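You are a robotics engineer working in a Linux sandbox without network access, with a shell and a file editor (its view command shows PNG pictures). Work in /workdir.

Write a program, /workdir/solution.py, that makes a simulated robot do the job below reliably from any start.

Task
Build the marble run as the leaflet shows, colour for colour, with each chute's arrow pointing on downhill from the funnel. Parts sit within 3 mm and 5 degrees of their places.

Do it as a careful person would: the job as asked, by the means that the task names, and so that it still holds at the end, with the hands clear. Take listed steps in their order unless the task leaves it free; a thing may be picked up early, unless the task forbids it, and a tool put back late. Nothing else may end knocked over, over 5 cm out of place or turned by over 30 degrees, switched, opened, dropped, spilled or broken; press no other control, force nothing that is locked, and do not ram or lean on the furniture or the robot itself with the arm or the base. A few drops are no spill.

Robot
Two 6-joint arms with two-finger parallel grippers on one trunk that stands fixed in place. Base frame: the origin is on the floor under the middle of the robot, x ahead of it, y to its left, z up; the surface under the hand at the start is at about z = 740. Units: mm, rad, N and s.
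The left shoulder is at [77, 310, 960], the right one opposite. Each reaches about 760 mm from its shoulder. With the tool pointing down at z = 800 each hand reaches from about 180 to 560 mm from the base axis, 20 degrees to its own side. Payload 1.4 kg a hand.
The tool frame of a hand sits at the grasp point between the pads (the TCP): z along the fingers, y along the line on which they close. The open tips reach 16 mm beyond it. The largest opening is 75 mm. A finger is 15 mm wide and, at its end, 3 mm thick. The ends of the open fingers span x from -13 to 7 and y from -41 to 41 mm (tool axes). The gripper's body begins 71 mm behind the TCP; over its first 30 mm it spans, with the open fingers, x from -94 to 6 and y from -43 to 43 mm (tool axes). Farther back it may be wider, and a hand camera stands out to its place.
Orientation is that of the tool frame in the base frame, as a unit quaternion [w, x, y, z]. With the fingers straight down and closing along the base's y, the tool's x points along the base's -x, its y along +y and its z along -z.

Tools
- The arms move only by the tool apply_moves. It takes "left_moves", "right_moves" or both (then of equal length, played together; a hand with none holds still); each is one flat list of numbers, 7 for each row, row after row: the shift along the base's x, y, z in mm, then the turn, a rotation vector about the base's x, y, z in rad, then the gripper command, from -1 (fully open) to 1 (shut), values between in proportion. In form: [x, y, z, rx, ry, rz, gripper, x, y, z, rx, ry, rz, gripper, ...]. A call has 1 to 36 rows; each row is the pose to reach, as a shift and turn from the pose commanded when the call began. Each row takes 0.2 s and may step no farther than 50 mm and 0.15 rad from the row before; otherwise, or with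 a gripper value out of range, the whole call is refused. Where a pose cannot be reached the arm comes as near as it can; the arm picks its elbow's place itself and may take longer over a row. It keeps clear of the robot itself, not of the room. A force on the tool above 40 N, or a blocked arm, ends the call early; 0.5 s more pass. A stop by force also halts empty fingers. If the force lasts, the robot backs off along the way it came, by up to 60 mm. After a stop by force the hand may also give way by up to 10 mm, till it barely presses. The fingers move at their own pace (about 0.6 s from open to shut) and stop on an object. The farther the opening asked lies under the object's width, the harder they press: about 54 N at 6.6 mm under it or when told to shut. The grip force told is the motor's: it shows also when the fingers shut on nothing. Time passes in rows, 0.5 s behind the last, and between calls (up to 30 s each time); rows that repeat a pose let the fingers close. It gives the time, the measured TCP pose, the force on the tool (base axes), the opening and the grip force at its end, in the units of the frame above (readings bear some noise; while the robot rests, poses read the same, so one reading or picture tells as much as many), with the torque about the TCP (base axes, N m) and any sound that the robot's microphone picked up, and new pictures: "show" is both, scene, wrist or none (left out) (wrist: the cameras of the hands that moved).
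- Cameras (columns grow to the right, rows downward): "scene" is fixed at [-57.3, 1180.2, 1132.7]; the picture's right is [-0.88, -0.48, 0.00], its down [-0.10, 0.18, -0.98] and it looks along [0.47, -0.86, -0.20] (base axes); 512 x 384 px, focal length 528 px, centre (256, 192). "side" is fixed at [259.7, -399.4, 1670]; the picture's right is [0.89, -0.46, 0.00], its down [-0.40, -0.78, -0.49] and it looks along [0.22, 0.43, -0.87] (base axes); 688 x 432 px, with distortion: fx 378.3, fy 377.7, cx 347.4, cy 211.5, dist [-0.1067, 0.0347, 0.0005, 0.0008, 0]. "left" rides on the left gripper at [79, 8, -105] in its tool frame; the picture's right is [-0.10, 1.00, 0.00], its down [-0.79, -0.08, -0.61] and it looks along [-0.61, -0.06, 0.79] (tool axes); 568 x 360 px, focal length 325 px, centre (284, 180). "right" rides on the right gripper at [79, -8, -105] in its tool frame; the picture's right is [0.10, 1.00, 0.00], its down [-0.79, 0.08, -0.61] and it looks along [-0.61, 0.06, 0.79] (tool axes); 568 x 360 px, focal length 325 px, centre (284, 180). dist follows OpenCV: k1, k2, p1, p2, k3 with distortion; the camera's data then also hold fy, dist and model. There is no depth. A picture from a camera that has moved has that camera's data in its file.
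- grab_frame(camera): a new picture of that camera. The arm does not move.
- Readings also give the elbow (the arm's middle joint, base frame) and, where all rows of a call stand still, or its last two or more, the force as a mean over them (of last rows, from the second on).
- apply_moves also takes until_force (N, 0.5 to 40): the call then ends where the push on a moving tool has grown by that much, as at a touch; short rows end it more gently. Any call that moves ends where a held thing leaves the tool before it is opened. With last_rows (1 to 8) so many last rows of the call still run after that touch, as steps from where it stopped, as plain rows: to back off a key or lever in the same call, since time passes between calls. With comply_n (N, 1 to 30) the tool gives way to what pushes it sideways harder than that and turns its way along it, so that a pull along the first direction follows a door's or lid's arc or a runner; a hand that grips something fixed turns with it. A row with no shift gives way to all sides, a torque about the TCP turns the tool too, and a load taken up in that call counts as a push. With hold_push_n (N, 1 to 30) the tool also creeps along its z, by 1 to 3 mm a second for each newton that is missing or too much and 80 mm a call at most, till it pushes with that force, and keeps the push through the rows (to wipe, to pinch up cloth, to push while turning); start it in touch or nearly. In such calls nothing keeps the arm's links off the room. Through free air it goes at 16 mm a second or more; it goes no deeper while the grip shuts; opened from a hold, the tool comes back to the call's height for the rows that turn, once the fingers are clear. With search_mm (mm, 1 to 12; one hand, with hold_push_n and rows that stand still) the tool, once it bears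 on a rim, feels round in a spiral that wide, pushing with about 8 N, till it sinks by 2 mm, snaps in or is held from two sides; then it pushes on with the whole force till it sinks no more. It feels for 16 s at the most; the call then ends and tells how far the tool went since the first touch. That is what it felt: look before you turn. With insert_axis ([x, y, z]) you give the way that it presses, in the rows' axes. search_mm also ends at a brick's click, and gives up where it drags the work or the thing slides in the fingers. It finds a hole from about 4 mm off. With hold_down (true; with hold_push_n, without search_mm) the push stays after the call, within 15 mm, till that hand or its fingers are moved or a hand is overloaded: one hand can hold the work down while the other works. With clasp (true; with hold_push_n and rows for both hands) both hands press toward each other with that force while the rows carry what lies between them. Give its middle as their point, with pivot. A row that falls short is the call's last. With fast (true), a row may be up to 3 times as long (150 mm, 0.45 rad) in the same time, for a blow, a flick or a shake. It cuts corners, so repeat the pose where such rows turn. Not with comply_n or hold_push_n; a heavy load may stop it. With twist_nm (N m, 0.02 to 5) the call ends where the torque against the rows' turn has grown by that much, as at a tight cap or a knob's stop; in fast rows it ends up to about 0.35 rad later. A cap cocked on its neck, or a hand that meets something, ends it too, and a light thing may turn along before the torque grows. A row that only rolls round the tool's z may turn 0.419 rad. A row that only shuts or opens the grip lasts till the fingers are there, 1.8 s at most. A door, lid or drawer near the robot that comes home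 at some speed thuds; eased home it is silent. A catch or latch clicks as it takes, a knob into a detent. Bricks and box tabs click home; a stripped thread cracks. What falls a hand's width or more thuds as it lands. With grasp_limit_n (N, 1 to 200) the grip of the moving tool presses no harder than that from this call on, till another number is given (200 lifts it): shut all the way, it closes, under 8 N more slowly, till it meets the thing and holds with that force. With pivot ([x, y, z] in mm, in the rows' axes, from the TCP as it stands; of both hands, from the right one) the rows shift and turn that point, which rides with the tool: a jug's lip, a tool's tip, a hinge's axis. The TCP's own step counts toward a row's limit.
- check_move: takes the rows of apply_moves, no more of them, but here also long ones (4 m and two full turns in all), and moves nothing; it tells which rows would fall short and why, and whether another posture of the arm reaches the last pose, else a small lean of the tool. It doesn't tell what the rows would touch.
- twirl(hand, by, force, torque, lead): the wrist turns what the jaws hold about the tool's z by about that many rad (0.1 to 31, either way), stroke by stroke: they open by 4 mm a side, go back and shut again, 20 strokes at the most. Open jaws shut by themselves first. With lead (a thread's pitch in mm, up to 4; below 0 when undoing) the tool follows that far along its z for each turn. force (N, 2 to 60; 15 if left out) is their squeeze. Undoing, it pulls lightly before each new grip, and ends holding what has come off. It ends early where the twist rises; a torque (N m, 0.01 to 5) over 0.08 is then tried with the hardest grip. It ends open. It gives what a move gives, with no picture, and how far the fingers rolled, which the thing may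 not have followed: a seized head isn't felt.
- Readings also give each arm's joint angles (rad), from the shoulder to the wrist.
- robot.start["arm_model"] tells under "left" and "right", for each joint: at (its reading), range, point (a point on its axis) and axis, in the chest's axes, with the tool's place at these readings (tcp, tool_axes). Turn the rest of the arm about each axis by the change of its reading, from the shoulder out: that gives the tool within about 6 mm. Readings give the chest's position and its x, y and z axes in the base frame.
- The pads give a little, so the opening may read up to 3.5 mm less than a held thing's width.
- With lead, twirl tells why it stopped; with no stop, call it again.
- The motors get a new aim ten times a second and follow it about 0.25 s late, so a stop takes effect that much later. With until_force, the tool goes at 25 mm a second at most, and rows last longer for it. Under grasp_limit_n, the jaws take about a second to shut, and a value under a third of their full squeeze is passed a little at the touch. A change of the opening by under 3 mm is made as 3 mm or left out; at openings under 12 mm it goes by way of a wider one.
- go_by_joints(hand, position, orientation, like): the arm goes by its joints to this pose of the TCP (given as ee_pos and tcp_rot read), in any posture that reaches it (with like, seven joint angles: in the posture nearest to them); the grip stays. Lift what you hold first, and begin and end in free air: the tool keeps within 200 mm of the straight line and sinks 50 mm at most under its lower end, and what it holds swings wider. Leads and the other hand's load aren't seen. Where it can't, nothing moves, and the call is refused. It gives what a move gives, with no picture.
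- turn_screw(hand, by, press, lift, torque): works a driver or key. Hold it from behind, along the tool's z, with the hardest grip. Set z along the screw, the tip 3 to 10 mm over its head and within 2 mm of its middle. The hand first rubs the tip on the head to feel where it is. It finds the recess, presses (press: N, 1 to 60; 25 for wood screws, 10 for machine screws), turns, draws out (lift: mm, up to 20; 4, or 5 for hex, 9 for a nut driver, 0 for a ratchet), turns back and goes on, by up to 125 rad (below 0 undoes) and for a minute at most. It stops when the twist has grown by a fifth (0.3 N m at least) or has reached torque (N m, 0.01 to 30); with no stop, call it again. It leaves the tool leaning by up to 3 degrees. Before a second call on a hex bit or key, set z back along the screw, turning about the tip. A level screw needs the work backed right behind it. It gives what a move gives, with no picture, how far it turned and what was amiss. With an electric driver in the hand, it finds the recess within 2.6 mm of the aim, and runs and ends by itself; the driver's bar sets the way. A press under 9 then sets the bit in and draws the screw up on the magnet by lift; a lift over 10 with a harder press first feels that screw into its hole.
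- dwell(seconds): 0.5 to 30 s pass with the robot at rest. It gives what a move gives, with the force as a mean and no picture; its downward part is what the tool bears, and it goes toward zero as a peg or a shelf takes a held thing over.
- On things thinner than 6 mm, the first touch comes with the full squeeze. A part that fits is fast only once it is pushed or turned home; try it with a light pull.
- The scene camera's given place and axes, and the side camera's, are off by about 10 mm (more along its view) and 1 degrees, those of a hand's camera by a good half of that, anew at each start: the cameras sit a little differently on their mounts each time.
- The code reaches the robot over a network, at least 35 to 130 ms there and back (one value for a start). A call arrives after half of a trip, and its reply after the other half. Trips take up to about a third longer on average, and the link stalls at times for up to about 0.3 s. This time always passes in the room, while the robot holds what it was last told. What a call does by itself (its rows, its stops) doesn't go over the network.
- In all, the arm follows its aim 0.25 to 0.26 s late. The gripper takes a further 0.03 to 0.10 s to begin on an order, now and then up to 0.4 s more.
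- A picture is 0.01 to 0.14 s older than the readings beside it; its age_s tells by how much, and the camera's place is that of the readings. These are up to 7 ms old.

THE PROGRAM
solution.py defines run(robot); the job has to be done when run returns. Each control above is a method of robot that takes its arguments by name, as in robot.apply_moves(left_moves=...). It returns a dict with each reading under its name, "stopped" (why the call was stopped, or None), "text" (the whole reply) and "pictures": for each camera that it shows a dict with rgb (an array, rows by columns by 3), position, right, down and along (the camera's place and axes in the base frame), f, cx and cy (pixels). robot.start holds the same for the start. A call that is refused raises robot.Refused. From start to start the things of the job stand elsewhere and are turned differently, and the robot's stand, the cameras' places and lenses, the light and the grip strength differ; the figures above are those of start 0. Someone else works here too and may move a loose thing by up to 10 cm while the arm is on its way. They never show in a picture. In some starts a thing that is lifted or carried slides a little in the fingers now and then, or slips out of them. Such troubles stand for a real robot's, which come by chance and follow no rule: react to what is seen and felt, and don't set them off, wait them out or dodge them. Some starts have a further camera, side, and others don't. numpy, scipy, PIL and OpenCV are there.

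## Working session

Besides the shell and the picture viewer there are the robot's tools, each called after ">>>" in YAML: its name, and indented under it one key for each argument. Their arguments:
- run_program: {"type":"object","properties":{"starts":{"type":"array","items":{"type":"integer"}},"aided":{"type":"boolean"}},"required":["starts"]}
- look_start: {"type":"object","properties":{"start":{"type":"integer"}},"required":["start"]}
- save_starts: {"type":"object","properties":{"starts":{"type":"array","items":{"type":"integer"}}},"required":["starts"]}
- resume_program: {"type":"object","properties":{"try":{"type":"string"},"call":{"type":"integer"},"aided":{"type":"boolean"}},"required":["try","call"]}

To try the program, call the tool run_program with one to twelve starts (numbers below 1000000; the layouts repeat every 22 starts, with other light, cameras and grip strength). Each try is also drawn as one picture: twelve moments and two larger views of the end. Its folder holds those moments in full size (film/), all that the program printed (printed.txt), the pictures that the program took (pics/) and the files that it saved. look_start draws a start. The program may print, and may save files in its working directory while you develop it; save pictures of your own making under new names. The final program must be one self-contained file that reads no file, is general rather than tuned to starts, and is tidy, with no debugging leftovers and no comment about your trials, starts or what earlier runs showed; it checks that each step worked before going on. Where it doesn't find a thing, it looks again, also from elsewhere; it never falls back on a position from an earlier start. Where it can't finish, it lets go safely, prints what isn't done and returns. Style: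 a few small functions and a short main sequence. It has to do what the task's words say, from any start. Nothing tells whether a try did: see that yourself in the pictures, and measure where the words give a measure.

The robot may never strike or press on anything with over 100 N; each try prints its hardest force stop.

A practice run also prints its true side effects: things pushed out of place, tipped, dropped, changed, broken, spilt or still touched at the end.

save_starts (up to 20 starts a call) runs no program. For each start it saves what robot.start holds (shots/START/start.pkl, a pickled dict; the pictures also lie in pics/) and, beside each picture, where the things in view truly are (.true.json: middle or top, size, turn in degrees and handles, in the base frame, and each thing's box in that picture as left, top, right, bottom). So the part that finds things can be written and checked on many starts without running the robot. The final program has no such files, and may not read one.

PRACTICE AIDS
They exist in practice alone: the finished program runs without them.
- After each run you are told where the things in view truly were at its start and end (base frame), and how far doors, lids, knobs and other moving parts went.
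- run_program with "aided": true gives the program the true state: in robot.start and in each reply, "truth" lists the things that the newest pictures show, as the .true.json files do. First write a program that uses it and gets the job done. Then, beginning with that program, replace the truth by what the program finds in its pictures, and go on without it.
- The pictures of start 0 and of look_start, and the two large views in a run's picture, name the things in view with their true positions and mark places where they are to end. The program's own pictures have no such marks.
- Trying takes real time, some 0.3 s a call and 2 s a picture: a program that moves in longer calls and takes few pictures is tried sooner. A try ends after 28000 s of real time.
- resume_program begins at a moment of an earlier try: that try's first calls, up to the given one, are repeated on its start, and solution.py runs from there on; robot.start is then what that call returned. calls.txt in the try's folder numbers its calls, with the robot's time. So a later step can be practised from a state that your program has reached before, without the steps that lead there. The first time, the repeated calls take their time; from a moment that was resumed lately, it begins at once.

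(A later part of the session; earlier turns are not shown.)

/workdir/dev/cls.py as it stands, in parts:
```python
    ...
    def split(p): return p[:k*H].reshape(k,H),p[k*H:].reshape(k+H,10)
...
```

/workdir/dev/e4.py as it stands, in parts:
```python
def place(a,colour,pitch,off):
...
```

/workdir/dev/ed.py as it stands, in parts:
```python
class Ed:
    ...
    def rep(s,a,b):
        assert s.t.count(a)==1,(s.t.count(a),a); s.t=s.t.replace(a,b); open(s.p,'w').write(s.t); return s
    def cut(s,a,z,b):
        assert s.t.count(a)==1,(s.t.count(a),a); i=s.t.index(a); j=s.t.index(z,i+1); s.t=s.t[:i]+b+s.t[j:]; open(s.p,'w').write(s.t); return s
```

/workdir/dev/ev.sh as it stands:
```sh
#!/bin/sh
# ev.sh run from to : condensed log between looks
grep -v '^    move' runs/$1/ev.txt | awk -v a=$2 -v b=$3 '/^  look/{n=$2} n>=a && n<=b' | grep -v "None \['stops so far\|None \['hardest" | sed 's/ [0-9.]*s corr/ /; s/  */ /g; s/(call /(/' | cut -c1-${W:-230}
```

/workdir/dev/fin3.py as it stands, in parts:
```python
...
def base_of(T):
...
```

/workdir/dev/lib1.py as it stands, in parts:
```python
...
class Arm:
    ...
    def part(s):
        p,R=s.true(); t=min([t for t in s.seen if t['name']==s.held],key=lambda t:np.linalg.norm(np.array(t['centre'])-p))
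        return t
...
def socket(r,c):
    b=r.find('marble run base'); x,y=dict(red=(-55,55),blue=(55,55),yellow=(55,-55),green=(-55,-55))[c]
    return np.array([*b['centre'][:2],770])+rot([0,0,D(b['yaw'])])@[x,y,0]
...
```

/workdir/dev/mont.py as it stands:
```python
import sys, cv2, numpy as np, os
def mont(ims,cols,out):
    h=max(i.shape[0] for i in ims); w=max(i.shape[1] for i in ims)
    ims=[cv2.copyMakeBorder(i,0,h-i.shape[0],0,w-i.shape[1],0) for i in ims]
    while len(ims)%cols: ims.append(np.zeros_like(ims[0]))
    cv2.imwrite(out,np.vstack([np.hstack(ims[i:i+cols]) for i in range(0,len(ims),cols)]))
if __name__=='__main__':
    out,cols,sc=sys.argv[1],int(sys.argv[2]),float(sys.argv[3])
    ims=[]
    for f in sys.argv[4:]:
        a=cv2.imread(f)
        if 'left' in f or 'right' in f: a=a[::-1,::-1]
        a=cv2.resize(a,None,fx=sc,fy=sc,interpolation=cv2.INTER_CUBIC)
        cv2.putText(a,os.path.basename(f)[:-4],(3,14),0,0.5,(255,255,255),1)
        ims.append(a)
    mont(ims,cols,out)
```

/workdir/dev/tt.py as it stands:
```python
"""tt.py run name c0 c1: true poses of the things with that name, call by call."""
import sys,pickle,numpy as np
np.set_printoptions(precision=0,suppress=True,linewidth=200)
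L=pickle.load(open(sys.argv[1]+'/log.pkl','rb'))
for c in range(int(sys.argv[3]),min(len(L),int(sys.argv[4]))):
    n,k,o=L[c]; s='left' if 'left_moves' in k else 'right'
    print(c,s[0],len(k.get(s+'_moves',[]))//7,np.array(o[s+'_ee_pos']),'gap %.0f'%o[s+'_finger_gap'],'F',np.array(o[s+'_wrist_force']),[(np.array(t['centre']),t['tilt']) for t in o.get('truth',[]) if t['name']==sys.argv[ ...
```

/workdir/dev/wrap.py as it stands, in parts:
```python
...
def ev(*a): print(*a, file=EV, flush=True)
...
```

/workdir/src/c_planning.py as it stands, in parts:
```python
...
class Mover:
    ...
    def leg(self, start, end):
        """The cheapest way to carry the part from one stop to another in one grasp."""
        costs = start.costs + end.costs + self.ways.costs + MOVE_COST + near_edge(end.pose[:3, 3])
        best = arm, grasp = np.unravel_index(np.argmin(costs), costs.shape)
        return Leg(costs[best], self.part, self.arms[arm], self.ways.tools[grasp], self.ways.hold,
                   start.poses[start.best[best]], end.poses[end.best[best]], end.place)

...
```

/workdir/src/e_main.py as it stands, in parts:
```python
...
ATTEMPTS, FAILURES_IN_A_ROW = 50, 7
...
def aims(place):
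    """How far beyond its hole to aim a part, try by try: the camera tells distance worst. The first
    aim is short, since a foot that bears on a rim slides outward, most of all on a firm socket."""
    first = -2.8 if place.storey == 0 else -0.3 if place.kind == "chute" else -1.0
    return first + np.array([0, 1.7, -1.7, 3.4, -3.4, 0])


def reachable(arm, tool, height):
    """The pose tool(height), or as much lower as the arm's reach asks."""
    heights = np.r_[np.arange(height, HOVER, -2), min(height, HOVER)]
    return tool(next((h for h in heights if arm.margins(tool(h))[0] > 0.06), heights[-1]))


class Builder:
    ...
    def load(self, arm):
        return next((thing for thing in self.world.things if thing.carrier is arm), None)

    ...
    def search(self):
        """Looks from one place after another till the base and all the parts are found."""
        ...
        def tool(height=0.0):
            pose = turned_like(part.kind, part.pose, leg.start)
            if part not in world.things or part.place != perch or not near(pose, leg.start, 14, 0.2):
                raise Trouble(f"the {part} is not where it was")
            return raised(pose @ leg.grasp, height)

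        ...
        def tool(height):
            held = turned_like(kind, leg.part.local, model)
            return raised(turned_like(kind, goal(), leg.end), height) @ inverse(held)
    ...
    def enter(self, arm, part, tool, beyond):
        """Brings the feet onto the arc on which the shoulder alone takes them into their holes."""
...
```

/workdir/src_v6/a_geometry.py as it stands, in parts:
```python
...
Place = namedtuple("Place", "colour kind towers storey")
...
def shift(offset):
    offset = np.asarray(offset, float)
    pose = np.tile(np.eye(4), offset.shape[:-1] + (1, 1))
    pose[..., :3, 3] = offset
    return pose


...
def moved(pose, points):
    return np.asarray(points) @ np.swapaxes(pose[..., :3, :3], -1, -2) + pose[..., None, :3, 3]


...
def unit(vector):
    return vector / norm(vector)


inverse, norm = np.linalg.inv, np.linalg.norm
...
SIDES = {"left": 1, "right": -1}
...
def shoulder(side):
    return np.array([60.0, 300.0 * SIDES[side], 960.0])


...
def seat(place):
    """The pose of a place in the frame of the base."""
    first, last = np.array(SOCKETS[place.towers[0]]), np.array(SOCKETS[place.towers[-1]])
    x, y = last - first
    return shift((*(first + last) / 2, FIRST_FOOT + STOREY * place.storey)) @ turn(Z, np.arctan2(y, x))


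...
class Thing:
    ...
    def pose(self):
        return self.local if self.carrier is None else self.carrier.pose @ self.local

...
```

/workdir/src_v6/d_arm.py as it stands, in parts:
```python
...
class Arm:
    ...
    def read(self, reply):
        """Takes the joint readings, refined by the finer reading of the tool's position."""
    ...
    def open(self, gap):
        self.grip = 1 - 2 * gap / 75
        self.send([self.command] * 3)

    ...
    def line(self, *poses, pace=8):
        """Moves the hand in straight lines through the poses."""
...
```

```bash
cd /workdir; export OPENBLAS_NUM_THREADS=1; cat > dev/ho2.py <<'E'
import sys,re,pickle,collections
exec(open('dev/fin3.py').read().split('G=coll')[0]); np.set_printoptions(precision=1)
R=[]
for r in sys.argv[1:]:
    L=pickle.load(open(r+'/log.pkl','rb')); tries=[]; picked=False; wait=False
    def state(call):
        T=L[call][2].get('truth',[]); B=base_of(T)
        if B is None: return np.full(4,np.nan)
        c=moved(B@seat(p),[(0,0,29)])[0]; u=min((u for u in T if u['name']==plan[1]),key=lambda u:norm(u['centre']-c-(0,0,10))); d=u['centre']-c; v=c-shoulder(plan[2]); o=unit(v[:2])
        return np.array([d[:2]@o-(d[2]-10)*(200-10)/(norm(v[:2])-20)*(not wait),(o[1]*d[0]-o[0]*d[1])*SIDES[plan[2]],d[2],u['tilt']])
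    for l in open(r+'/ev.txt'):
        if l.startswith('PLAN'):
            plan=re.search(r'call \d+ (\w+ \w+)\S*.*? (left|right) cost (\d+) pitch (\d+)',l); pl=re.search(r"\((\(.*\)), (\d)\)",l); tries=[]; picked=False
            p=pl and pl[2]=='0' and Place(*plan[1].split(),eval(pl[1]),0)
        elif l.startswith('  look'):
            call=int(re.search(r'call (\d+)',l)[1]); look=int(l.split()[1])
            if wait: tries[-1].append(state(call)); wait=False
        elif 'picked' in l: picked=True
        elif 'homed' in l and picked and p: tries.append([look,state(call),float(l.split()[1])]); wait=True
        elif 'CARRIED' in l and p:
            for i,t in enumerate(tries): R.append((t[1][0],r[5:],plan[1][:3],plan[2][0],plan[4],i,'ok  ' if i==len(tries)-1 else 'FAIL',*t))
a=np.array([(x[0],x[6]=='FAIL',x[5],x[8][1],int(x[4])) for x in R]); a=a[np.isfinite(a[:,0])]
for lo in np.arange(-5,5,.75):
    m=(a[:,0]>=lo)&(a[:,0]<lo+.75); print('%.1f'%(lo+.37),m.sum(),'fail',a[m,1].sum(),' first tries',(a[m,2]==0).sum())
print('first tries: mean sd',a[a[:,2]==0,0].mean(),a[a[:,2]==0,0].std())
for x in sorted(R,key=lambda x:np.nan_to_num(x[0])):
    if x[6]=='FAIL' : print(*x[1:])
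E
python dev/ho2.py runs/029_* runs/030_*
```

```text
-4.6 8 fail 3.0  first tries 3
-3.9 6 fail 1.0  first tries 2
-3.1 13 fail 3.0  first tries 6
-2.4 27 fail 9.0  first tries 23
-1.6 42 fail 11.0  first tries 37
-0.9 23 fail 10.0  first tries 20
-0.1 8 fail 2.0  first tries 4
0.6 8 fail 2.0  first tries 0
1.4 0 fail 0.0  first tries 0
2.1 0 fail 0.0  first tries 0
2.9 0 fail 0.0  first tries 0
3.6 0 fail 0.0  first tries 0
4.4 0 fail 0.0  first tries 0
5.1 0 fail 0.0  first tries 0
first tries: mean sd -1.879644710563347 1.0286278895257488
030_start83 red r 66 2 FAIL 19 [-5.6  0.2 16.   2. ] 0.8 [1.  0.7 9.  2. ]
030_start84 blu l 58 0 FAIL 25 [-4.8 -0.7 10.   1. ] 0.6 [ 0.5 -0.2  8.   0. ]
029_start74 blu l 52 0 FAIL 25 [-4.6  0.8 12.   0. ] 0.3 [0.4 0.4 8.  1. ]
029_start67 gre l 31 1 FAIL 46 [-4.3  1.  17.   1. ] 0.6 [1.9 1.  9.  0. ]
030_start82 red l 31 2 FAIL 19 [-3.9  0.2 17.   1. ] 0.3 [0.7 0.5 9.  1. ]
029_start67 gre l 31 0 FAIL 44 [-3.2  0.4 19.   1. ] 0.5 [0.9 0.8 9.  1. ]
029_start74 yel r 31 1 FAIL 41 [-3.1 -0.1 17.   1. ] 0.6 [ 2.2 -0.7  9.   1. ]
030_start83 red r 66 1 FAIL 16 [-2.8  0.  14.   1. ] 0.6 [0.1 0.3 6.  1. ]
030_start83 gre l 31 0 FAIL 48 [-2.7 -0.1 17.   0. ] 0.4 [0.8 0.5 8.  1. ]
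029_start67 yel r 31 1 FAIL 33 [-2.4  0.2 15.   0. ] 0.2 [ 0.5 -0.3  8.   0. ]
030_start83 red r 66 0 FAIL 12 [-2.4 -1.  17.   1. ] 0.7 [ 1.7 -1.2  9.   1. ]
030_start79 red r 64 0 FAIL 10 [-2.3  0.5 20.   0. ] 0.7 [0.8 0.2 8.  0. ]
029_start74 yel r 31 0 FAIL 38 [-2.2  0.5 17.   1. ] 0.9 [1.1 0.2 8.  2. ]
030_start78 red l 38 0 FAIL 10 [-2.1  0.1 15.   1. ] 0.6 [1.2 1.6 9.  1. ]
029_start67 blu l 50 0 FAIL 21 [-2.1 -0.5 16.   1. ] 0.7 [ 0.3 -0.3  8.   1. ]
030_start82 blu r 48 0 FAIL 34 [-2.   0.2 15.   1. ] 0.4 [ 3.6 -0.2 10.   1. ]
029_start67 yel r 31 0 FAIL 31 [-2.   0.6 17.   0. ] 0.9 [ 1.2 -0.3  9.   0. ]
029_start70 yel r 31 0 FAIL 33 [-1.9  1.6 18.   0. ] 0.7 [1.  1.2 9.  1. ]
030_start80 gre l 31 0 FAIL 35 [-1.8  0.9 17.   0. ] 0.8 [ 2.5  0.8 10.   0. ]
030_start78 gre l 31 0 FAIL 37 [-1.7  1.3 18.   1. ] 0.5 [1.2 1.2 9.  1. ]
030_start77 red l 38 0 FAIL 13 [-1.7 -0.4 16.   0. ] 0.2 [1.5 0.3 9.  0. ]
029_start69 yel r 38 0 FAIL 26 [-1.7  0.9 18.   0. ] 0.5 [-0.  0.  8.  0.]
029_start72 blu l 54 0 FAIL 21 [-1.7  0.5 17.   1. ] 0.6 [0.6 0.6 8.  1. ]
029_start49 gre l 31 0 FAIL 38 [-1.7  0.9 18.   0. ] 0.4 [1. 1. 9. 0.]
029_start64 gre l 31 1 FAIL 40 [-1.7 -0.4 18.   1. ] 0.2 [ 0.8 -0.2  8.   1. ]
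030_start76 red l 38 0 FAIL 12 [-1.4  0.6 19.   1. ] 0.9 [1.6 0.6 9.  0. ]
030_start82 red l 31 0 FAIL 12 [-1.3  1.  17.   1. ] 0.4 [2.  0.7 9.  1. ]
030_start81 blu r 31 0 FAIL 19 [-1.3  0.2 17.   0. ] 0.5 [0.5 0.4 8.  0. ]
030_start83 gre l 31 1 FAIL 52 [-1.2  0.2 19.   1. ] 0.7 [1.4 0.3 8.  1. ]
030_start78 red l 38 1 FAIL 12 [-1.1  1.6 17.   1. ] 0.5 [3.1 1.  9.  1. ]
030_start84 red l 45 0 FAIL 12 [-1.   0.3 17.   2. ] 0.3 [1.2 0.4 9.  2. ]
030_start87 yel r 31 0 FAIL 27 [-1.   1.1 17.   1. ] 0.9 [1.4 1.1 9.  1. ]
029_start64 gre l 31 0 FAIL 37 [-0.9  0.9 15.   1. ] 0.6 [1.6 0.7 9.  1. ]
029_start64 blu l 45 0 FAIL 19 [-0.9 -0.5 16.   0. ] 0.8 [0.1 0.  8.  0. ]
029_start75 blu r 56 0 FAIL 18 [-0.8 -0.  17.   1. ] 0.5 [ 2.9  0.1 10.   0. ]
030_start76 yel r 31 0 FAIL 33 [-0.6  1.5 17.   0. ] 1.0 [1.4 0.6 9.  0. ]
030_start86 red l 31 0 FAIL 11 [-0.6  1.4 16.   0. ] 0.7 [-0. -0.  8.  1.]
030_start80 gre l 31 1 FAIL 37 [-0.5  0.6 19.   0. ] 0.6 [0.8 0.1 8.  1. ]
030_start82 red l 31 1 FAIL 15 [-0.1  0.4 19.   1. ] 0.5 [0.7 0.5 9.  1. ]
029_start73 blu l 38 0 FAIL 18 [ 0.2 -0.2 15.   1. ] 0.4 [ 2.5  0.  10.   1. ]
029_start74 yel r 31 2 FAIL 43 [ 0.3 -0.3 20.   0. ] 0.8 [0.4 0.2 8.  0. ]
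030_start82 red l 31 3 FAIL 21 [ 0.8  0.8 16.   1. ] 0.7 [0.2 0.9 8.  1. ]
```

```bash
cd /workdir; grep -H '! call' runs/0[12]*/ev.txt runs/03*/ev.txt | cut -c1-230 | sed 's/runs.//' | tail -40; grep -c . /dev/null; grep -H TROUBLE runs/02[89]*/ev.txt runs/03*/ev.txt | cut -c1-150
```

```text
028_start62/ev.txt:   ! call 522 None ['stops so far: 1']
028_start62/ev.txt:   ! call 523 None ['stops so far: 1']
028_start62/ev.txt:   ! call 524 None ['stops so far: 1']
028_start62/ev.txt:   ! call 525 None ['stops so far: 1']
028_start62/ev.txt:   ! call 526 None ['stops so far: 1']
028_start62/ev.txt:   ! call 527 None ['stops so far: 1']
028_start62/ev.txt:   ! call 528 None ['stops so far: 1']
028_start62/ev.txt:   ! call 529 None ['stops so far: 1']
028_start62/ev.txt:   ! call 530 None ['stops so far: 1']
028_start62/ev.txt:   ! call 531 None ['stops so far: 1']
028_start62/ev.txt:   ! call 532 None ['stops so far: 1']
028_start62/ev.txt:   ! call 533 None ['stops so far: 1']
028_start62/ev.txt:   ! call 534 None ['stops so far: 1']
028_start62/ev.txt:   ! call 535 None ['stops so far: 1']
028_start62/ev.txt:   ! call 536 None ['stops so far: 1']
028_start62/ev.txt:   ! call 537 None ['stops so far: 1']
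028_start62/ev.txt:   ! call 538 None ['stops so far: 1']
028_start62/ev.txt:   ! call 539 None ['stops so far: 1']
028_start62/ev.txt:   ! call 540 None ['stops so far: 1']
028_start62/ev.txt:   ! call 541 None ['stops so far: 1']
028_start62/ev.txt:   ! call 542 None ['stops so far: 1']
028_start62/ev.txt:   ! call 543 None ['stops so far: 1']
028_start62/ev.txt:   ! call 544 None ['stops so far: 1']
028_start62/ev.txt:   ! call 545 None ['stops so far: 1']
028_start62/ev.txt:   ! call 546 None ['stops so far: 1']
028_start62/ev.txt:   ! call 547 None ['stops so far: 1']
028_start62/ev.txt:   ! call 548 None ['stops so far: 1']
028_start62/ev.txt:   ! call 549 None ['stops so far: 1']
028_start62/ev.txt:   ! call 550 None ['stops so far: 1']
028_start62/ev.txt:   ! call 551 None ['stops so far: 1']
028_start62/ev.txt:   ! call 552 None ['stops so far: 1']
028_start62/ev.txt:   ! call 553 None ['stops so far: 1']
028_start62/ev.txt:   ! call 554 None ['stops so far: 1']
028_start62/ev.txt:   ! call 555 None ['stops so far: 1']
028_start62/ev.txt:   ! call 556 None ['stops so far: 1']
028_start62/ev.txt:   ! call 557 None ['stops so far: 1']
028_start62/ev.txt:   ! call 558 None ['stops so far: 1']
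028_start62/ev.txt:   ! call 559 None ['stops so far: 1']
028_start62/ev.txt:   ! call 560 None ['stops so far: 1']
028_start62/ev.txt:   ! call 561 None ['stops so far: 1']
0
runs/028_start45/ev.txt:TROUBLE the pink turret is not where it was
runs/028_start46/ev.txt:TROUBLE the blue column is not where it was
runs/028_start46/ev.txt:TROUBLE the blue column is not where it was
runs/028_start46/ev.txt:TROUBLE the blue column is not where it was
runs/028_start46/ev.txt:TROUBLE the blue column is not where it was
runs/028_start46/ev.txt:TROUBLE the blue column is not where it was
runs/028_start46/ev.txt:TROUBLE the blue column is not where it was
runs/028_start46/ev.txt:TROUBLE the blue column is not where it was
runs/028_start55/ev.txt:TROUBLE the blue column is not where it was
runs/028_start61/ev.txt:TROUBLE the pink turret does not go down
runs/028_start62/ev.txt:TROUBLE the red column is not where it was
runs/028_start62/ev.txt:TROUBLE the blue column does not go down
runs/028_start62/ev.txt:TROUBLE the blue column does not go down
runs/028_start62/ev.txt:TROUBLE there is no room for the hand at the pink turret
runs/028_start62/ev.txt:TROUBLE stopped in row 1 (left hand): the arm was blocked (hand on something outside); the commanded pose is now the measured 
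runs/028_start63/ev.txt:TROUBLE the yellow column is not where it was
runs/028_start63/ev.txt:TROUBLE no part can be brought to its place
runs/028_start63/ev.txt:TROUBLE no part can be brought to its place
runs/028_start64/ev.txt:TROUBLE the red column is not where it was
runs/028_start64/ev.txt:TROUBLE the red column is not where it was
runs/028_start64/ev.txt:TROUBLE no part can be brought to its place
runs/028_start64/ev.txt:TROUBLE no part can be brought to its place
runs/028_start64/ev.txt:TROUBLE a part is not where it was
runs/028_start64/ev.txt:TROUBLE the red column is not where it was
runs/028_start64/ev.txt:TROUBLE the red column is not where it was
runs/029_start46/ev.txt:TROUBLE the orange chute is not where it was
runs/029_start64/ev.txt:TROUBLE no part can be brought to its place
runs/029_start64/ev.txt:TROUBLE no part can be brought to its place
runs/029_start66/ev.txt:TROUBLE the blue column is not where it was
runs/029_start70/ev.txt:TROUBLE the red column is not where it was
runs/030_start76/ev.txt:TROUBLE the yellow column is not where it was
runs/030_start80/ev.txt:TROUBLE the teal chute is not where it was
runs/030_start85/ev.txt:TROUBLE the red column is not where it was
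runs/030_start86/ev.txt:TROUBLE the red column is not where it was
```

```bash
cd /workdir; grep -H '! call' runs/*/ev.txt | grep -v "None \['stops so far: [0-9]*'\]" | cut -c1-260 | sed 's/runs.//' | tail -30; sh dev/ev.sh 029_start64 78 92 | cut -c1-250;  sh dev/ev.sh 029_start66 70 76 | cut -c1-250
```

```text
024_start11/ev.txt:   ! call 192 None ['hardest press of base, trunk or arm so far: 37 N', 'stops so far: 5']
024_start11/ev.txt:   ! call 193 None ['hardest press of base, trunk or arm so far: 37 N', 'stops so far: 5']
024_start11/ev.txt:   ! call 194 None ['hardest press of base, trunk or arm so far: 37 N', 'stops so far: 5']
024_start11/ev.txt:   ! call 195 None ['hardest press of base, trunk or arm so far: 37 N', 'stops so far: 5']
024_start11/ev.txt:   ! call 196 None ['hardest press of base, trunk or arm so far: 37 N', 'stops so far: 5']
024_start11/ev.txt:   ! call 197 None ['hardest press of base, trunk or arm so far: 37 N', 'stops so far: 5']
024_start11/ev.txt:   ! call 198 None ['hardest press of base, trunk or arm so far: 37 N', 'stops so far: 5']
024_start11/ev.txt:   ! call 199 None ['hardest press of base, trunk or arm so far: 37 N', 'stops so far: 5']
024_start11/ev.txt:   ! call 200 None ['hardest press of base, trunk or arm so far: 37 N', 'stops so far: 5']
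024_start11/ev.txt:   ! call 201 None ['hardest press of base, trunk or arm so far: 37 N', 'stops so far: 5']
024_start11/ev.txt:   ! call 202 None ['hardest press of base, trunk or arm so far: 37 N', 'stops so far: 5']
024_start11/ev.txt:   ! call 203 None ['hardest press of base, trunk or arm so far: 37 N', 'stops so far: 5']
024_start11/ev.txt:   ! call 204 None ['hardest press of base, trunk or arm so far: 37 N', 'stops so far: 5']
024_start11/ev.txt:   ! call 205 None ['hardest press of base, trunk or arm so far: 37 N', 'stops so far: 5']
024_start11/ev.txt:   ! call 206 None ['hardest press of base, trunk or arm so far: 37 N', 'stops so far: 5']
024_start11/ev.txt:   ! call 207 None ['hardest press of base, trunk or arm so far: 37 N', 'stops so far: 5']
024_start11/ev.txt:   ! call 208 None ['hardest press of base, trunk or arm so far: 37 N', 'stops so far: 5']
024_start11/ev.txt:   ! call 209 None ['hardest press of base, trunk or arm so far: 37 N', 'stops so far: 5']
024_start11/ev.txt:   ! call 210 None ['heard: thud', 'hardest press of base, trunk or arm so far: 37 N', 'stops so far: 5']
024_start11/ev.txt:   ! call 211 None ['hardest press of base, trunk or arm so far: 37 N', 'stops so far: 5']
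024_start11/ev.txt:   ! call 212 None ['hardest press of base, trunk or arm so far: 37 N', 'stops so far: 5']
024_start11/ev.txt:   ! call 213 None ['hardest press of base, trunk or arm so far: 37 N', 'stops so far: 5']
024_start11/ev.txt:   ! call 214 None ['hardest press of base, trunk or arm so far: 37 N', 'stops so far: 5']
024_start11/ev.txt:   ! call 215 None ['hardest press of base, trunk or arm so far: 37 N', 'stops so far: 5']
024_start11/ev.txt:   ! call 216 None ['hardest press of base, trunk or arm so far: 37 N', 'stops so far: 5']
024_start11/ev.txt:   ! call 217 None ['hardest press of base, trunk or arm so far: 37 N', 'stops so far: 5']
026_start11/ev.txt:   ! call 174 None ['heard: thud']
026_start4/ev.txt:   ! call 24 None ['heard: thud']
026_start4/ev.txt:   ! call 70 None ['heard: thud']
028_start62/ev.txt:   ! call 516 stopped in row 1 (left hand): the arm was blocked (hand on something outside); the commanded pose is now the measured one ['stops so far: 1', 'stopped in row 1 (left hand): the arm was blocked (hand on something outside); 
 look 78 (212) r [-0.4 0.7 -0.2] 0.2deg ?red column a1658 v0.54 f0.89 s0.54 held s0.93 chg 0.1mm 0.0deg viserr [1.3 0.5 0.5]
 look 79 (215) r [ 0.1 -0.2 -0.1] 0.0deg held s0.93 chg 0.2mm 0.2deg viserr [ 1.5 -0.4 0. ]
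 homed 0.9 [-0.3 0.3 -0.2 -0.6 0.3 0.3]
 look 80 (218) r [-0.1 0. 0.5] 0.1deg ?yellow column a4238 v0.68 f0.83 s0.47 held s0.97 chg 0.2mm 0.2deg viserr [ 0.8 -0.5 -0.4]
 look 81 (220) r [ 0.3 -0.1 -0.1] 0.1deg ~yellow column(494,-12,760)>yellow column(496,-9,763) ~teal chute(492,42,808)>teal chute(492,42,807)
 CARRIED teal chute(492,42,807) seated [-0.1 -0. -0.3]
TROUBLE no part can be brought to its place
TROUBLE no part can be brought to its place
 look 82 (227) l [-2. -0. 0.9] 0.5deg
 look 83 (229) l [ 1.2 -2.1 2.9] 0.4deg ~yellow column(495,-11,766)>yellow column(494,-11,759)
 look 84 (233) r [ 1.2 -0.5 1.3] 0.3deg ?yellow column a875 v0.51 f0.68 s0.50
 look 85 (235) r [2.3 3.5 2.2] 0.3deg
errors [ 6.8 5.9 1.3 -0.5 -0.5 0.7 -0.5 -1.2 5.3] [-5.8 9.9 -0.7 -1.4 -0.4 -0.2 -0.2 -0.5 1.6] 15
PLAN t416 call 235 red column(705,-119,739) right cost 13 pitch 58 z 48 to [599.8 102.9 856.2] (('red',), 2) margins 0.49 0.62
 look 86 (238) r [-3.2 -1.7 -1.2] 0.6deg
 look 87 (240) r [-1.7 1.8 -4.4] 0.6deg ?orange chute a406 v0.03 f0.08 s0.07
 look 88 (245) r [ 0.7 -1.8 -0.7] 0.2deg ?orange chute a1004 v0.10 f0.02 s0.00
 homed 1.6 [-1. 0.8 1.1]
 look 89 (248) r [ 0.1 -0.3 0.2] 0.0deg ?orange chute a759 v0.08 f0.04 s0.00 held s0.98 chg 0.8mm 0.0deg viserr [ 1.5 -0.6 0.4]
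 picked gap 34.8
 look 90 (250) r [-0.9 0.2 -1.1] 0.3deg held s0.99 chg 0.2mm 0.1deg viserr [-0.7 2.1 -0.8]
 look 91 (252) r [-2.6 1.4 0.7] 0.3deg held s1.00 chg 0.2mm 0.1deg viserr [-0.2 1.3 0.3]
 look 92 (256) r [ 1.2 -0.7 -1.4] 0.1deg held s1.00 chg 0.1mm 0.1deg viserr [-0.4 1.9 -0.2]
 look 70 (192) r [ 1.2 1. -0.6] 0.6deg
 look 71 (194) r [0.3 2. 0.1] 0.1deg
 look 72 (196) r [ 0.1 -0.3 0.3] 0.1deg
 homed 0.5 [-0.1 0.1 0.5]
 arrow 941
 look 73 (199) r [-0.4 -0.1 -0.6] 0.1deg held s0.99 chg 2.7mm 2.8deg viserr [-0.7 -3.4 1.6]
 picked gap 34.1
 look 74 (202) r [-3.9 -4.3 -0.3] 0.5deg held s0.97 chg 35.0mm 34.9deg
 look 75 (204) r [-0.1 0.4 0.6] 0.5deg held s0.98 chg 0.2mm 0.2deg viserr [-0.1 -0.6 0.5]
 look 76 (206) r [-0.5 0.7 -0.2] 0.0deg held s0.98 chg 0.2mm 0.1deg viserr [-0.6 -0.3 0.5]
```

```bash
cd /workdir; python dev/mont.py tmp/m.png 2 1.0 runs/029_start66/v073.jpg runs/029_start66/v074.jpg runs/030_start76/v112.jpg runs/030_start76/v113.jpg; python dev/tt.py runs/029_start66 "teal chute" 190 206;  sh dev/ev.sh 030_start76 110 116 | cut -c1-250; sh dev/ev.sh 030_start76 147 153 | cut -c1-250; sh dev/ev.sh 030_start83 86 98 | cut -c1-250
```

```text
190 r 34 [ 432. -290.  859.] gap 54 F [ 2. -1.  0.] 
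191 r 3 [ 435. -289.  833.] gap 54 F [2. 0. 3.] 
192 r 1 [ 435. -289.  832.] gap 54 F [ 0. -1.  2.] [(array([ 483., -328.,  769.]), 0)]
193 r 6 [ 435. -292.  797.] gap 54 F [2. 1. 2.] 
194 r 1 [ 434. -292.  796.] gap 54 F [0. 1. 2.] [(array([ 483., -328.,  769.]), 0)]
195 r 2 [ 432. -293.  793.] gap 54 F [-4. -1.  1.] 
196 r 1 [ 432. -293.  793.] gap 54 F [-4.  1.  1.] [(array([ 483., -328.,  769.]), 0)]
197 r 3 [ 434. -292.  794.] gap 34 F [ 0. -0.  2.] 
198 r 3 [ 432. -292.  811.] gap 34 F [ 0.  0. -4.] 
199 r 1 [ 433. -292.  811.] gap 34 F [ 0.  0. -3.] [(array([ 482., -329.,  785.]), 2)]
200 r 34 [477. -10. 928.] gap 34 F [4. 2. 2.] 
201 r 1 [477.  -9. 921.] gap 34 F [9. 6. 3.] 
202 r 1 [477.  -9. 920.] gap 34 F [2. 1. 2.] [(array([475.,  42., 876.]), 36)]
203 r 27 [473.  -7. 925.] gap 34 F [-1. -1.  3.] 
204 r 1 [473.  -7. 925.] gap 34 F [-0. -2.  2.] [(array([495.,  49., 896.]), 1)]
205 r 4 [474.  -7. 894.] gap 34 F [-0.  0.  2.] 
 look 110 (310) r [ 0.6 0.6 -0. ] 0.1deg ~purple chute(560,-10,856)>purple chute(560,-10,855)
 CARRIED purple chute(560,-10,855) seated [ 0.4 0.2 -0.2]
PLAN t526 call 311 orange chute(619,262,739) left cost 11 pitch 36 z 53 to [605.3 53.3 904.1] (('red', 'blue'), 3) margins 0.77 0.59
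 look 111 (315) l [0.5 0.3 2.2] 0.4deg ?white base a7018 v0.24 f0.77 s0.47 ?pink turret a215 v0.38 f0.58 s0.35
 look 112 (317) l [ 0.4 -1. -0.1] 0.2deg ?white base a4809 v0.18 f0.70 s0.38 ?pink turret a284 v0.48 f0.65 s0.56
 homed 0.7 [ 0. 0.7 -0.2]
 arrow 539
 look 113 (320) l [-0.4 0.1 -1.3] 0.2deg ?white base a6690 v0.30 f0.76 s0.39 held s0.96 chg 10.7mm 5.5deg viserr [ 1.3 -1.3 0.4]
 picked gap 34.7
 look 114 (322) l [ 0.3 0.5 -2.2] 0.4deg held s0.97 chg 0.7mm 0.8deg viserr [ 1. -0.1 -1.6]
 look 115 (324) l [-1.4 -1.4 -0.2] 0.3deg held s0.95 chg 0.1mm 0.2deg viserr [ 1. -0.2 -0.3]
 look 116 (326) l [0.3 0.3 0.3] 0.1deg held s0.90 chg 0.3mm 0.4deg viserr [ 1.6 0.3 -0.7]
 look 147 (424) r [-0.4 0.6 0.5] 0.1deg held s0.73 chg 0.4mm 0.3deg viserr [ 0.7 -1.1 0.8]
 look 148 (426) r [-0.4 0.2 -0.1] 0.1deg ~pink turret(504,-19,904)>pink turret(504,-19,904)
 CARRIED pink turret(504,-19,904) seated [ 0.1 -0.2 0.7]
PLAN t721 call 427 yellow funnel(720,235,739) left cost 10 pitch 50 z 63 to [595.4 106.4 952.1] (('red',), 4) margins 0.67 0.88
 look 149 (431) l [ 2.4 1.2 -1.6] 0.3deg
 look 150 (433) l [-0. -0.6 0.9] 0.2deg
 homed 1.3 [ 0.1 -0.8 -1. ]
 look 151 (436) l [0. 0. 0.] 0.0deg held s0.82 chg 6.7mm 5.3deg viserr [-0.6 -0.3 1. ]
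 picked gap 2.5
 look 152 (438) l [-2.6 -1.3 -2. ] 0.2deg held s0.79 chg 1.0mm 0.8deg viserr [-0.4 -2. -0.8]
 look 153 (440) l [-2.2 -1.5 1. ] 0.3deg held s0.72 chg 1.3mm 1.0deg viserr [-0.9 -3.3 -0.6]
 look 86 (266) l [ 0.2 -0.4 0.1] 0.1deg
 look 87 (268) l [ 0. -0.3 -0.1] 0.0deg
 TOWED white base(588,42,739) yaw -114 strain 643
PLAN t419 call 269 teal chute(609,-188,739) right cost 12 pitch 36 z 53 to [460. 210. 740.] None margins 0.77 0.54
 look 88 (273) r [0.4 0.2 1.8] 0.9deg
 look 89 (275) r [-0.8 2.3 -0.5] 0.3deg ?white base a14865 v0.15 f0.81 s0.54
 homed 1.0 [ 0.5 0. -0.8]
 arrow 335
 look 90 (278) r [-0.4 -0.7 -1.8] 0.2deg held s0.97 chg 7.1mm 3.6deg viserr [-0.9 -0.6 -0.4]
 picked gap 34.4
 look 91 (281) r [ 5.3 -2.5 -3.7] 0.5deg held s0.93 chg 1.2mm 0.6deg viserr [ 0.5 -1.2 -0.5]
 look 92 (283) r [-0.3 0. 1.2] 0.2deg held s0.68 chg 0.7mm 0.6deg viserr [ 1.2 -1.4 0.2]
 look 93 (285) r [-0.1 -0.1 0.7] 0.2deg ?pink turret a794 v0.18 f0.40 s0.36
 CARRIED teal chute(461,208,739) staged 
PLAN t458 call 286 teal chute(461,208,739) left cost 10 pitch 27 z 53 to [538.6 64.3 807.5] (('yellow', 'green'), 1) margins 0.71 0.67
 look 94 (290) l [-0.2 -2.2 3.2] 0.6deg
 look 95 (292) l [-0.2 -2.1 0.3] 0.3deg
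 look 96 (294) l [-0.2 -0.1 -0.3] 0.1deg
 homed 1.3 [-0.4 1. 0.6]
 arrow 547
 look 97 (297) l [ 0.1 0.6 -0.9] 0.1deg ?white base a3561 v0.25 f0.85 s0.57 held s0.98 chg 9.9mm 3.8deg viserr [-0.2 -2.6 -0. ]
 picked gap 34.3
 look 98 (299) l [-2.4 1.7 -1.2] 0.4deg held s0.99 chg 0.3mm 0.2deg viserr [ 1.2 -1.6 0.9]
```

View /workdir/tmp/m.png

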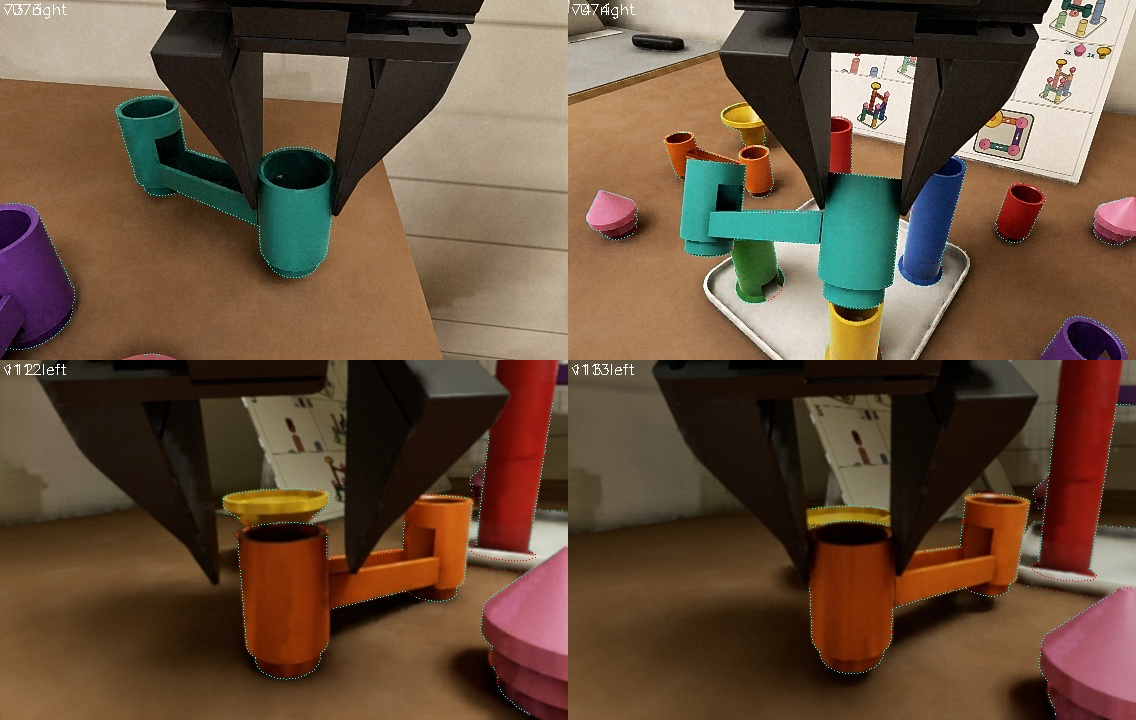

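```bash
cd /workdir; python - <<'E'
import sys; sys.path.insert(0,'dev')
from ed import Ed
e=Ed('e_main')
e.cut('def aims(place):','def reachable(arm','')
e.rep('''ATTEMPTS, FAILURES''','''# How far beyond its hole a part is aimed as it enters and as it is pushed home: a foot that bears
# on something slides outward, most of all on a firm socket. Further tries aim farther and nearer,
# since the camera tells distance worst.
AIMS = {"socket": (-2.6, -1.5), "column": (-1.0, 0.0), "chute": (-0.3, -0.3), "turret": (-1.0, -1.2),
        "funnel": (-0.7, 0.0)}
TRIES = (0, 1.7, -1.7, 3.4, -3.4, 0)
ATTEMPTS, FAILURES''')
e.rep('''        for beyond in aims(leg.place):
            self.enter(arm, part, tool, beyond)
            arm.line(shift(tool(-1.5)[:3, 3] - arm.pose[:3, 3]) @ arm.pose, pace=4)
''','''        outward = unit((leg.end[:3, 3] - shoulder(arm.side)) * (1, 1, 0))
        entering, home = AIMS[part.kind if leg.place.storey else "socket"]
        for farther in TRIES:
            self.enter(arm, part, tool, shift((entering + farther) * outward))
            arm.line(shift(home * outward + (tool(-1.5) - arm.pose)[:3, 3]) @ arm.pose, pace=4)
''')
e.rep('''    def enter(self, arm, part, tool, beyond):''','''    def enter(self, arm, part, tool, aimed):''')
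e.rep('''        outward = (arm.pose[:3, 3] - shoulder(arm.side)) * (1, 1, 0)
        aimed = shift(beyond * unit(outward))
''','')
E
sh dev/mk.sh; sed -n 1,30p src/e_main.py
```

```text
# ---------------------------------------------------------------- building

# Poses to look from: the arm's heading inward, its reach, the height and the pitch of the hand.
OVERVIEWS = [(0.6, 400, 1010, 0.09), (0, 290, 1030, 0.09)]
FURTHER_VIEWS = [(0.3, 420, 1010, 0.3), (0.85, 330, 1030, 0), (-0.3, 380, 1000, 0.1),
                 (0.3, 300, 1000, -0.25), (0.15, 450, 980, 0.2), (0.6, 420, 1050, 0.4)]
INSPECTION, PARKING = (0.45, 400, 990, 0.55), (-0.5, 280, 1000, 0.1)
# How far beyond its hole a part is aimed as it enters and as it is pushed home: a foot that bears
# on something slides outward, most of all on a firm socket. Further tries aim farther and nearer,
# since the camera tells distance worst.
AIMS = {"socket": (-2.6, -1.5), "column": (-1.0, 0.0), "chute": (-0.3, -0.3), "turret": (-1.0, -1.2),
        "funnel": (-0.7, 0.0)}
TRIES = (0, 1.7, -1.7, 3.4, -3.4, 0)
ATTEMPTS, FAILURES_IN_A_ROW = 50, 7


def tips_height(pose):
    return moved(pose, both_fingers(FINGER[1:3], 50))[:, Z].min()


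def top_of(part):
    return pillars(part.kind, part.pose)[:, Z].max()


def reachable(arm, tool, height):
    """The pose tool(height), or as much lower as the arm's reach asks."""
    heights = np.r_[np.arange(height, HOVER, -2), min(height, HOVER)]
    return tool(next((h for h in heights if arm.margins(tool(h))[0] > 0.06), heights[-1]))
```

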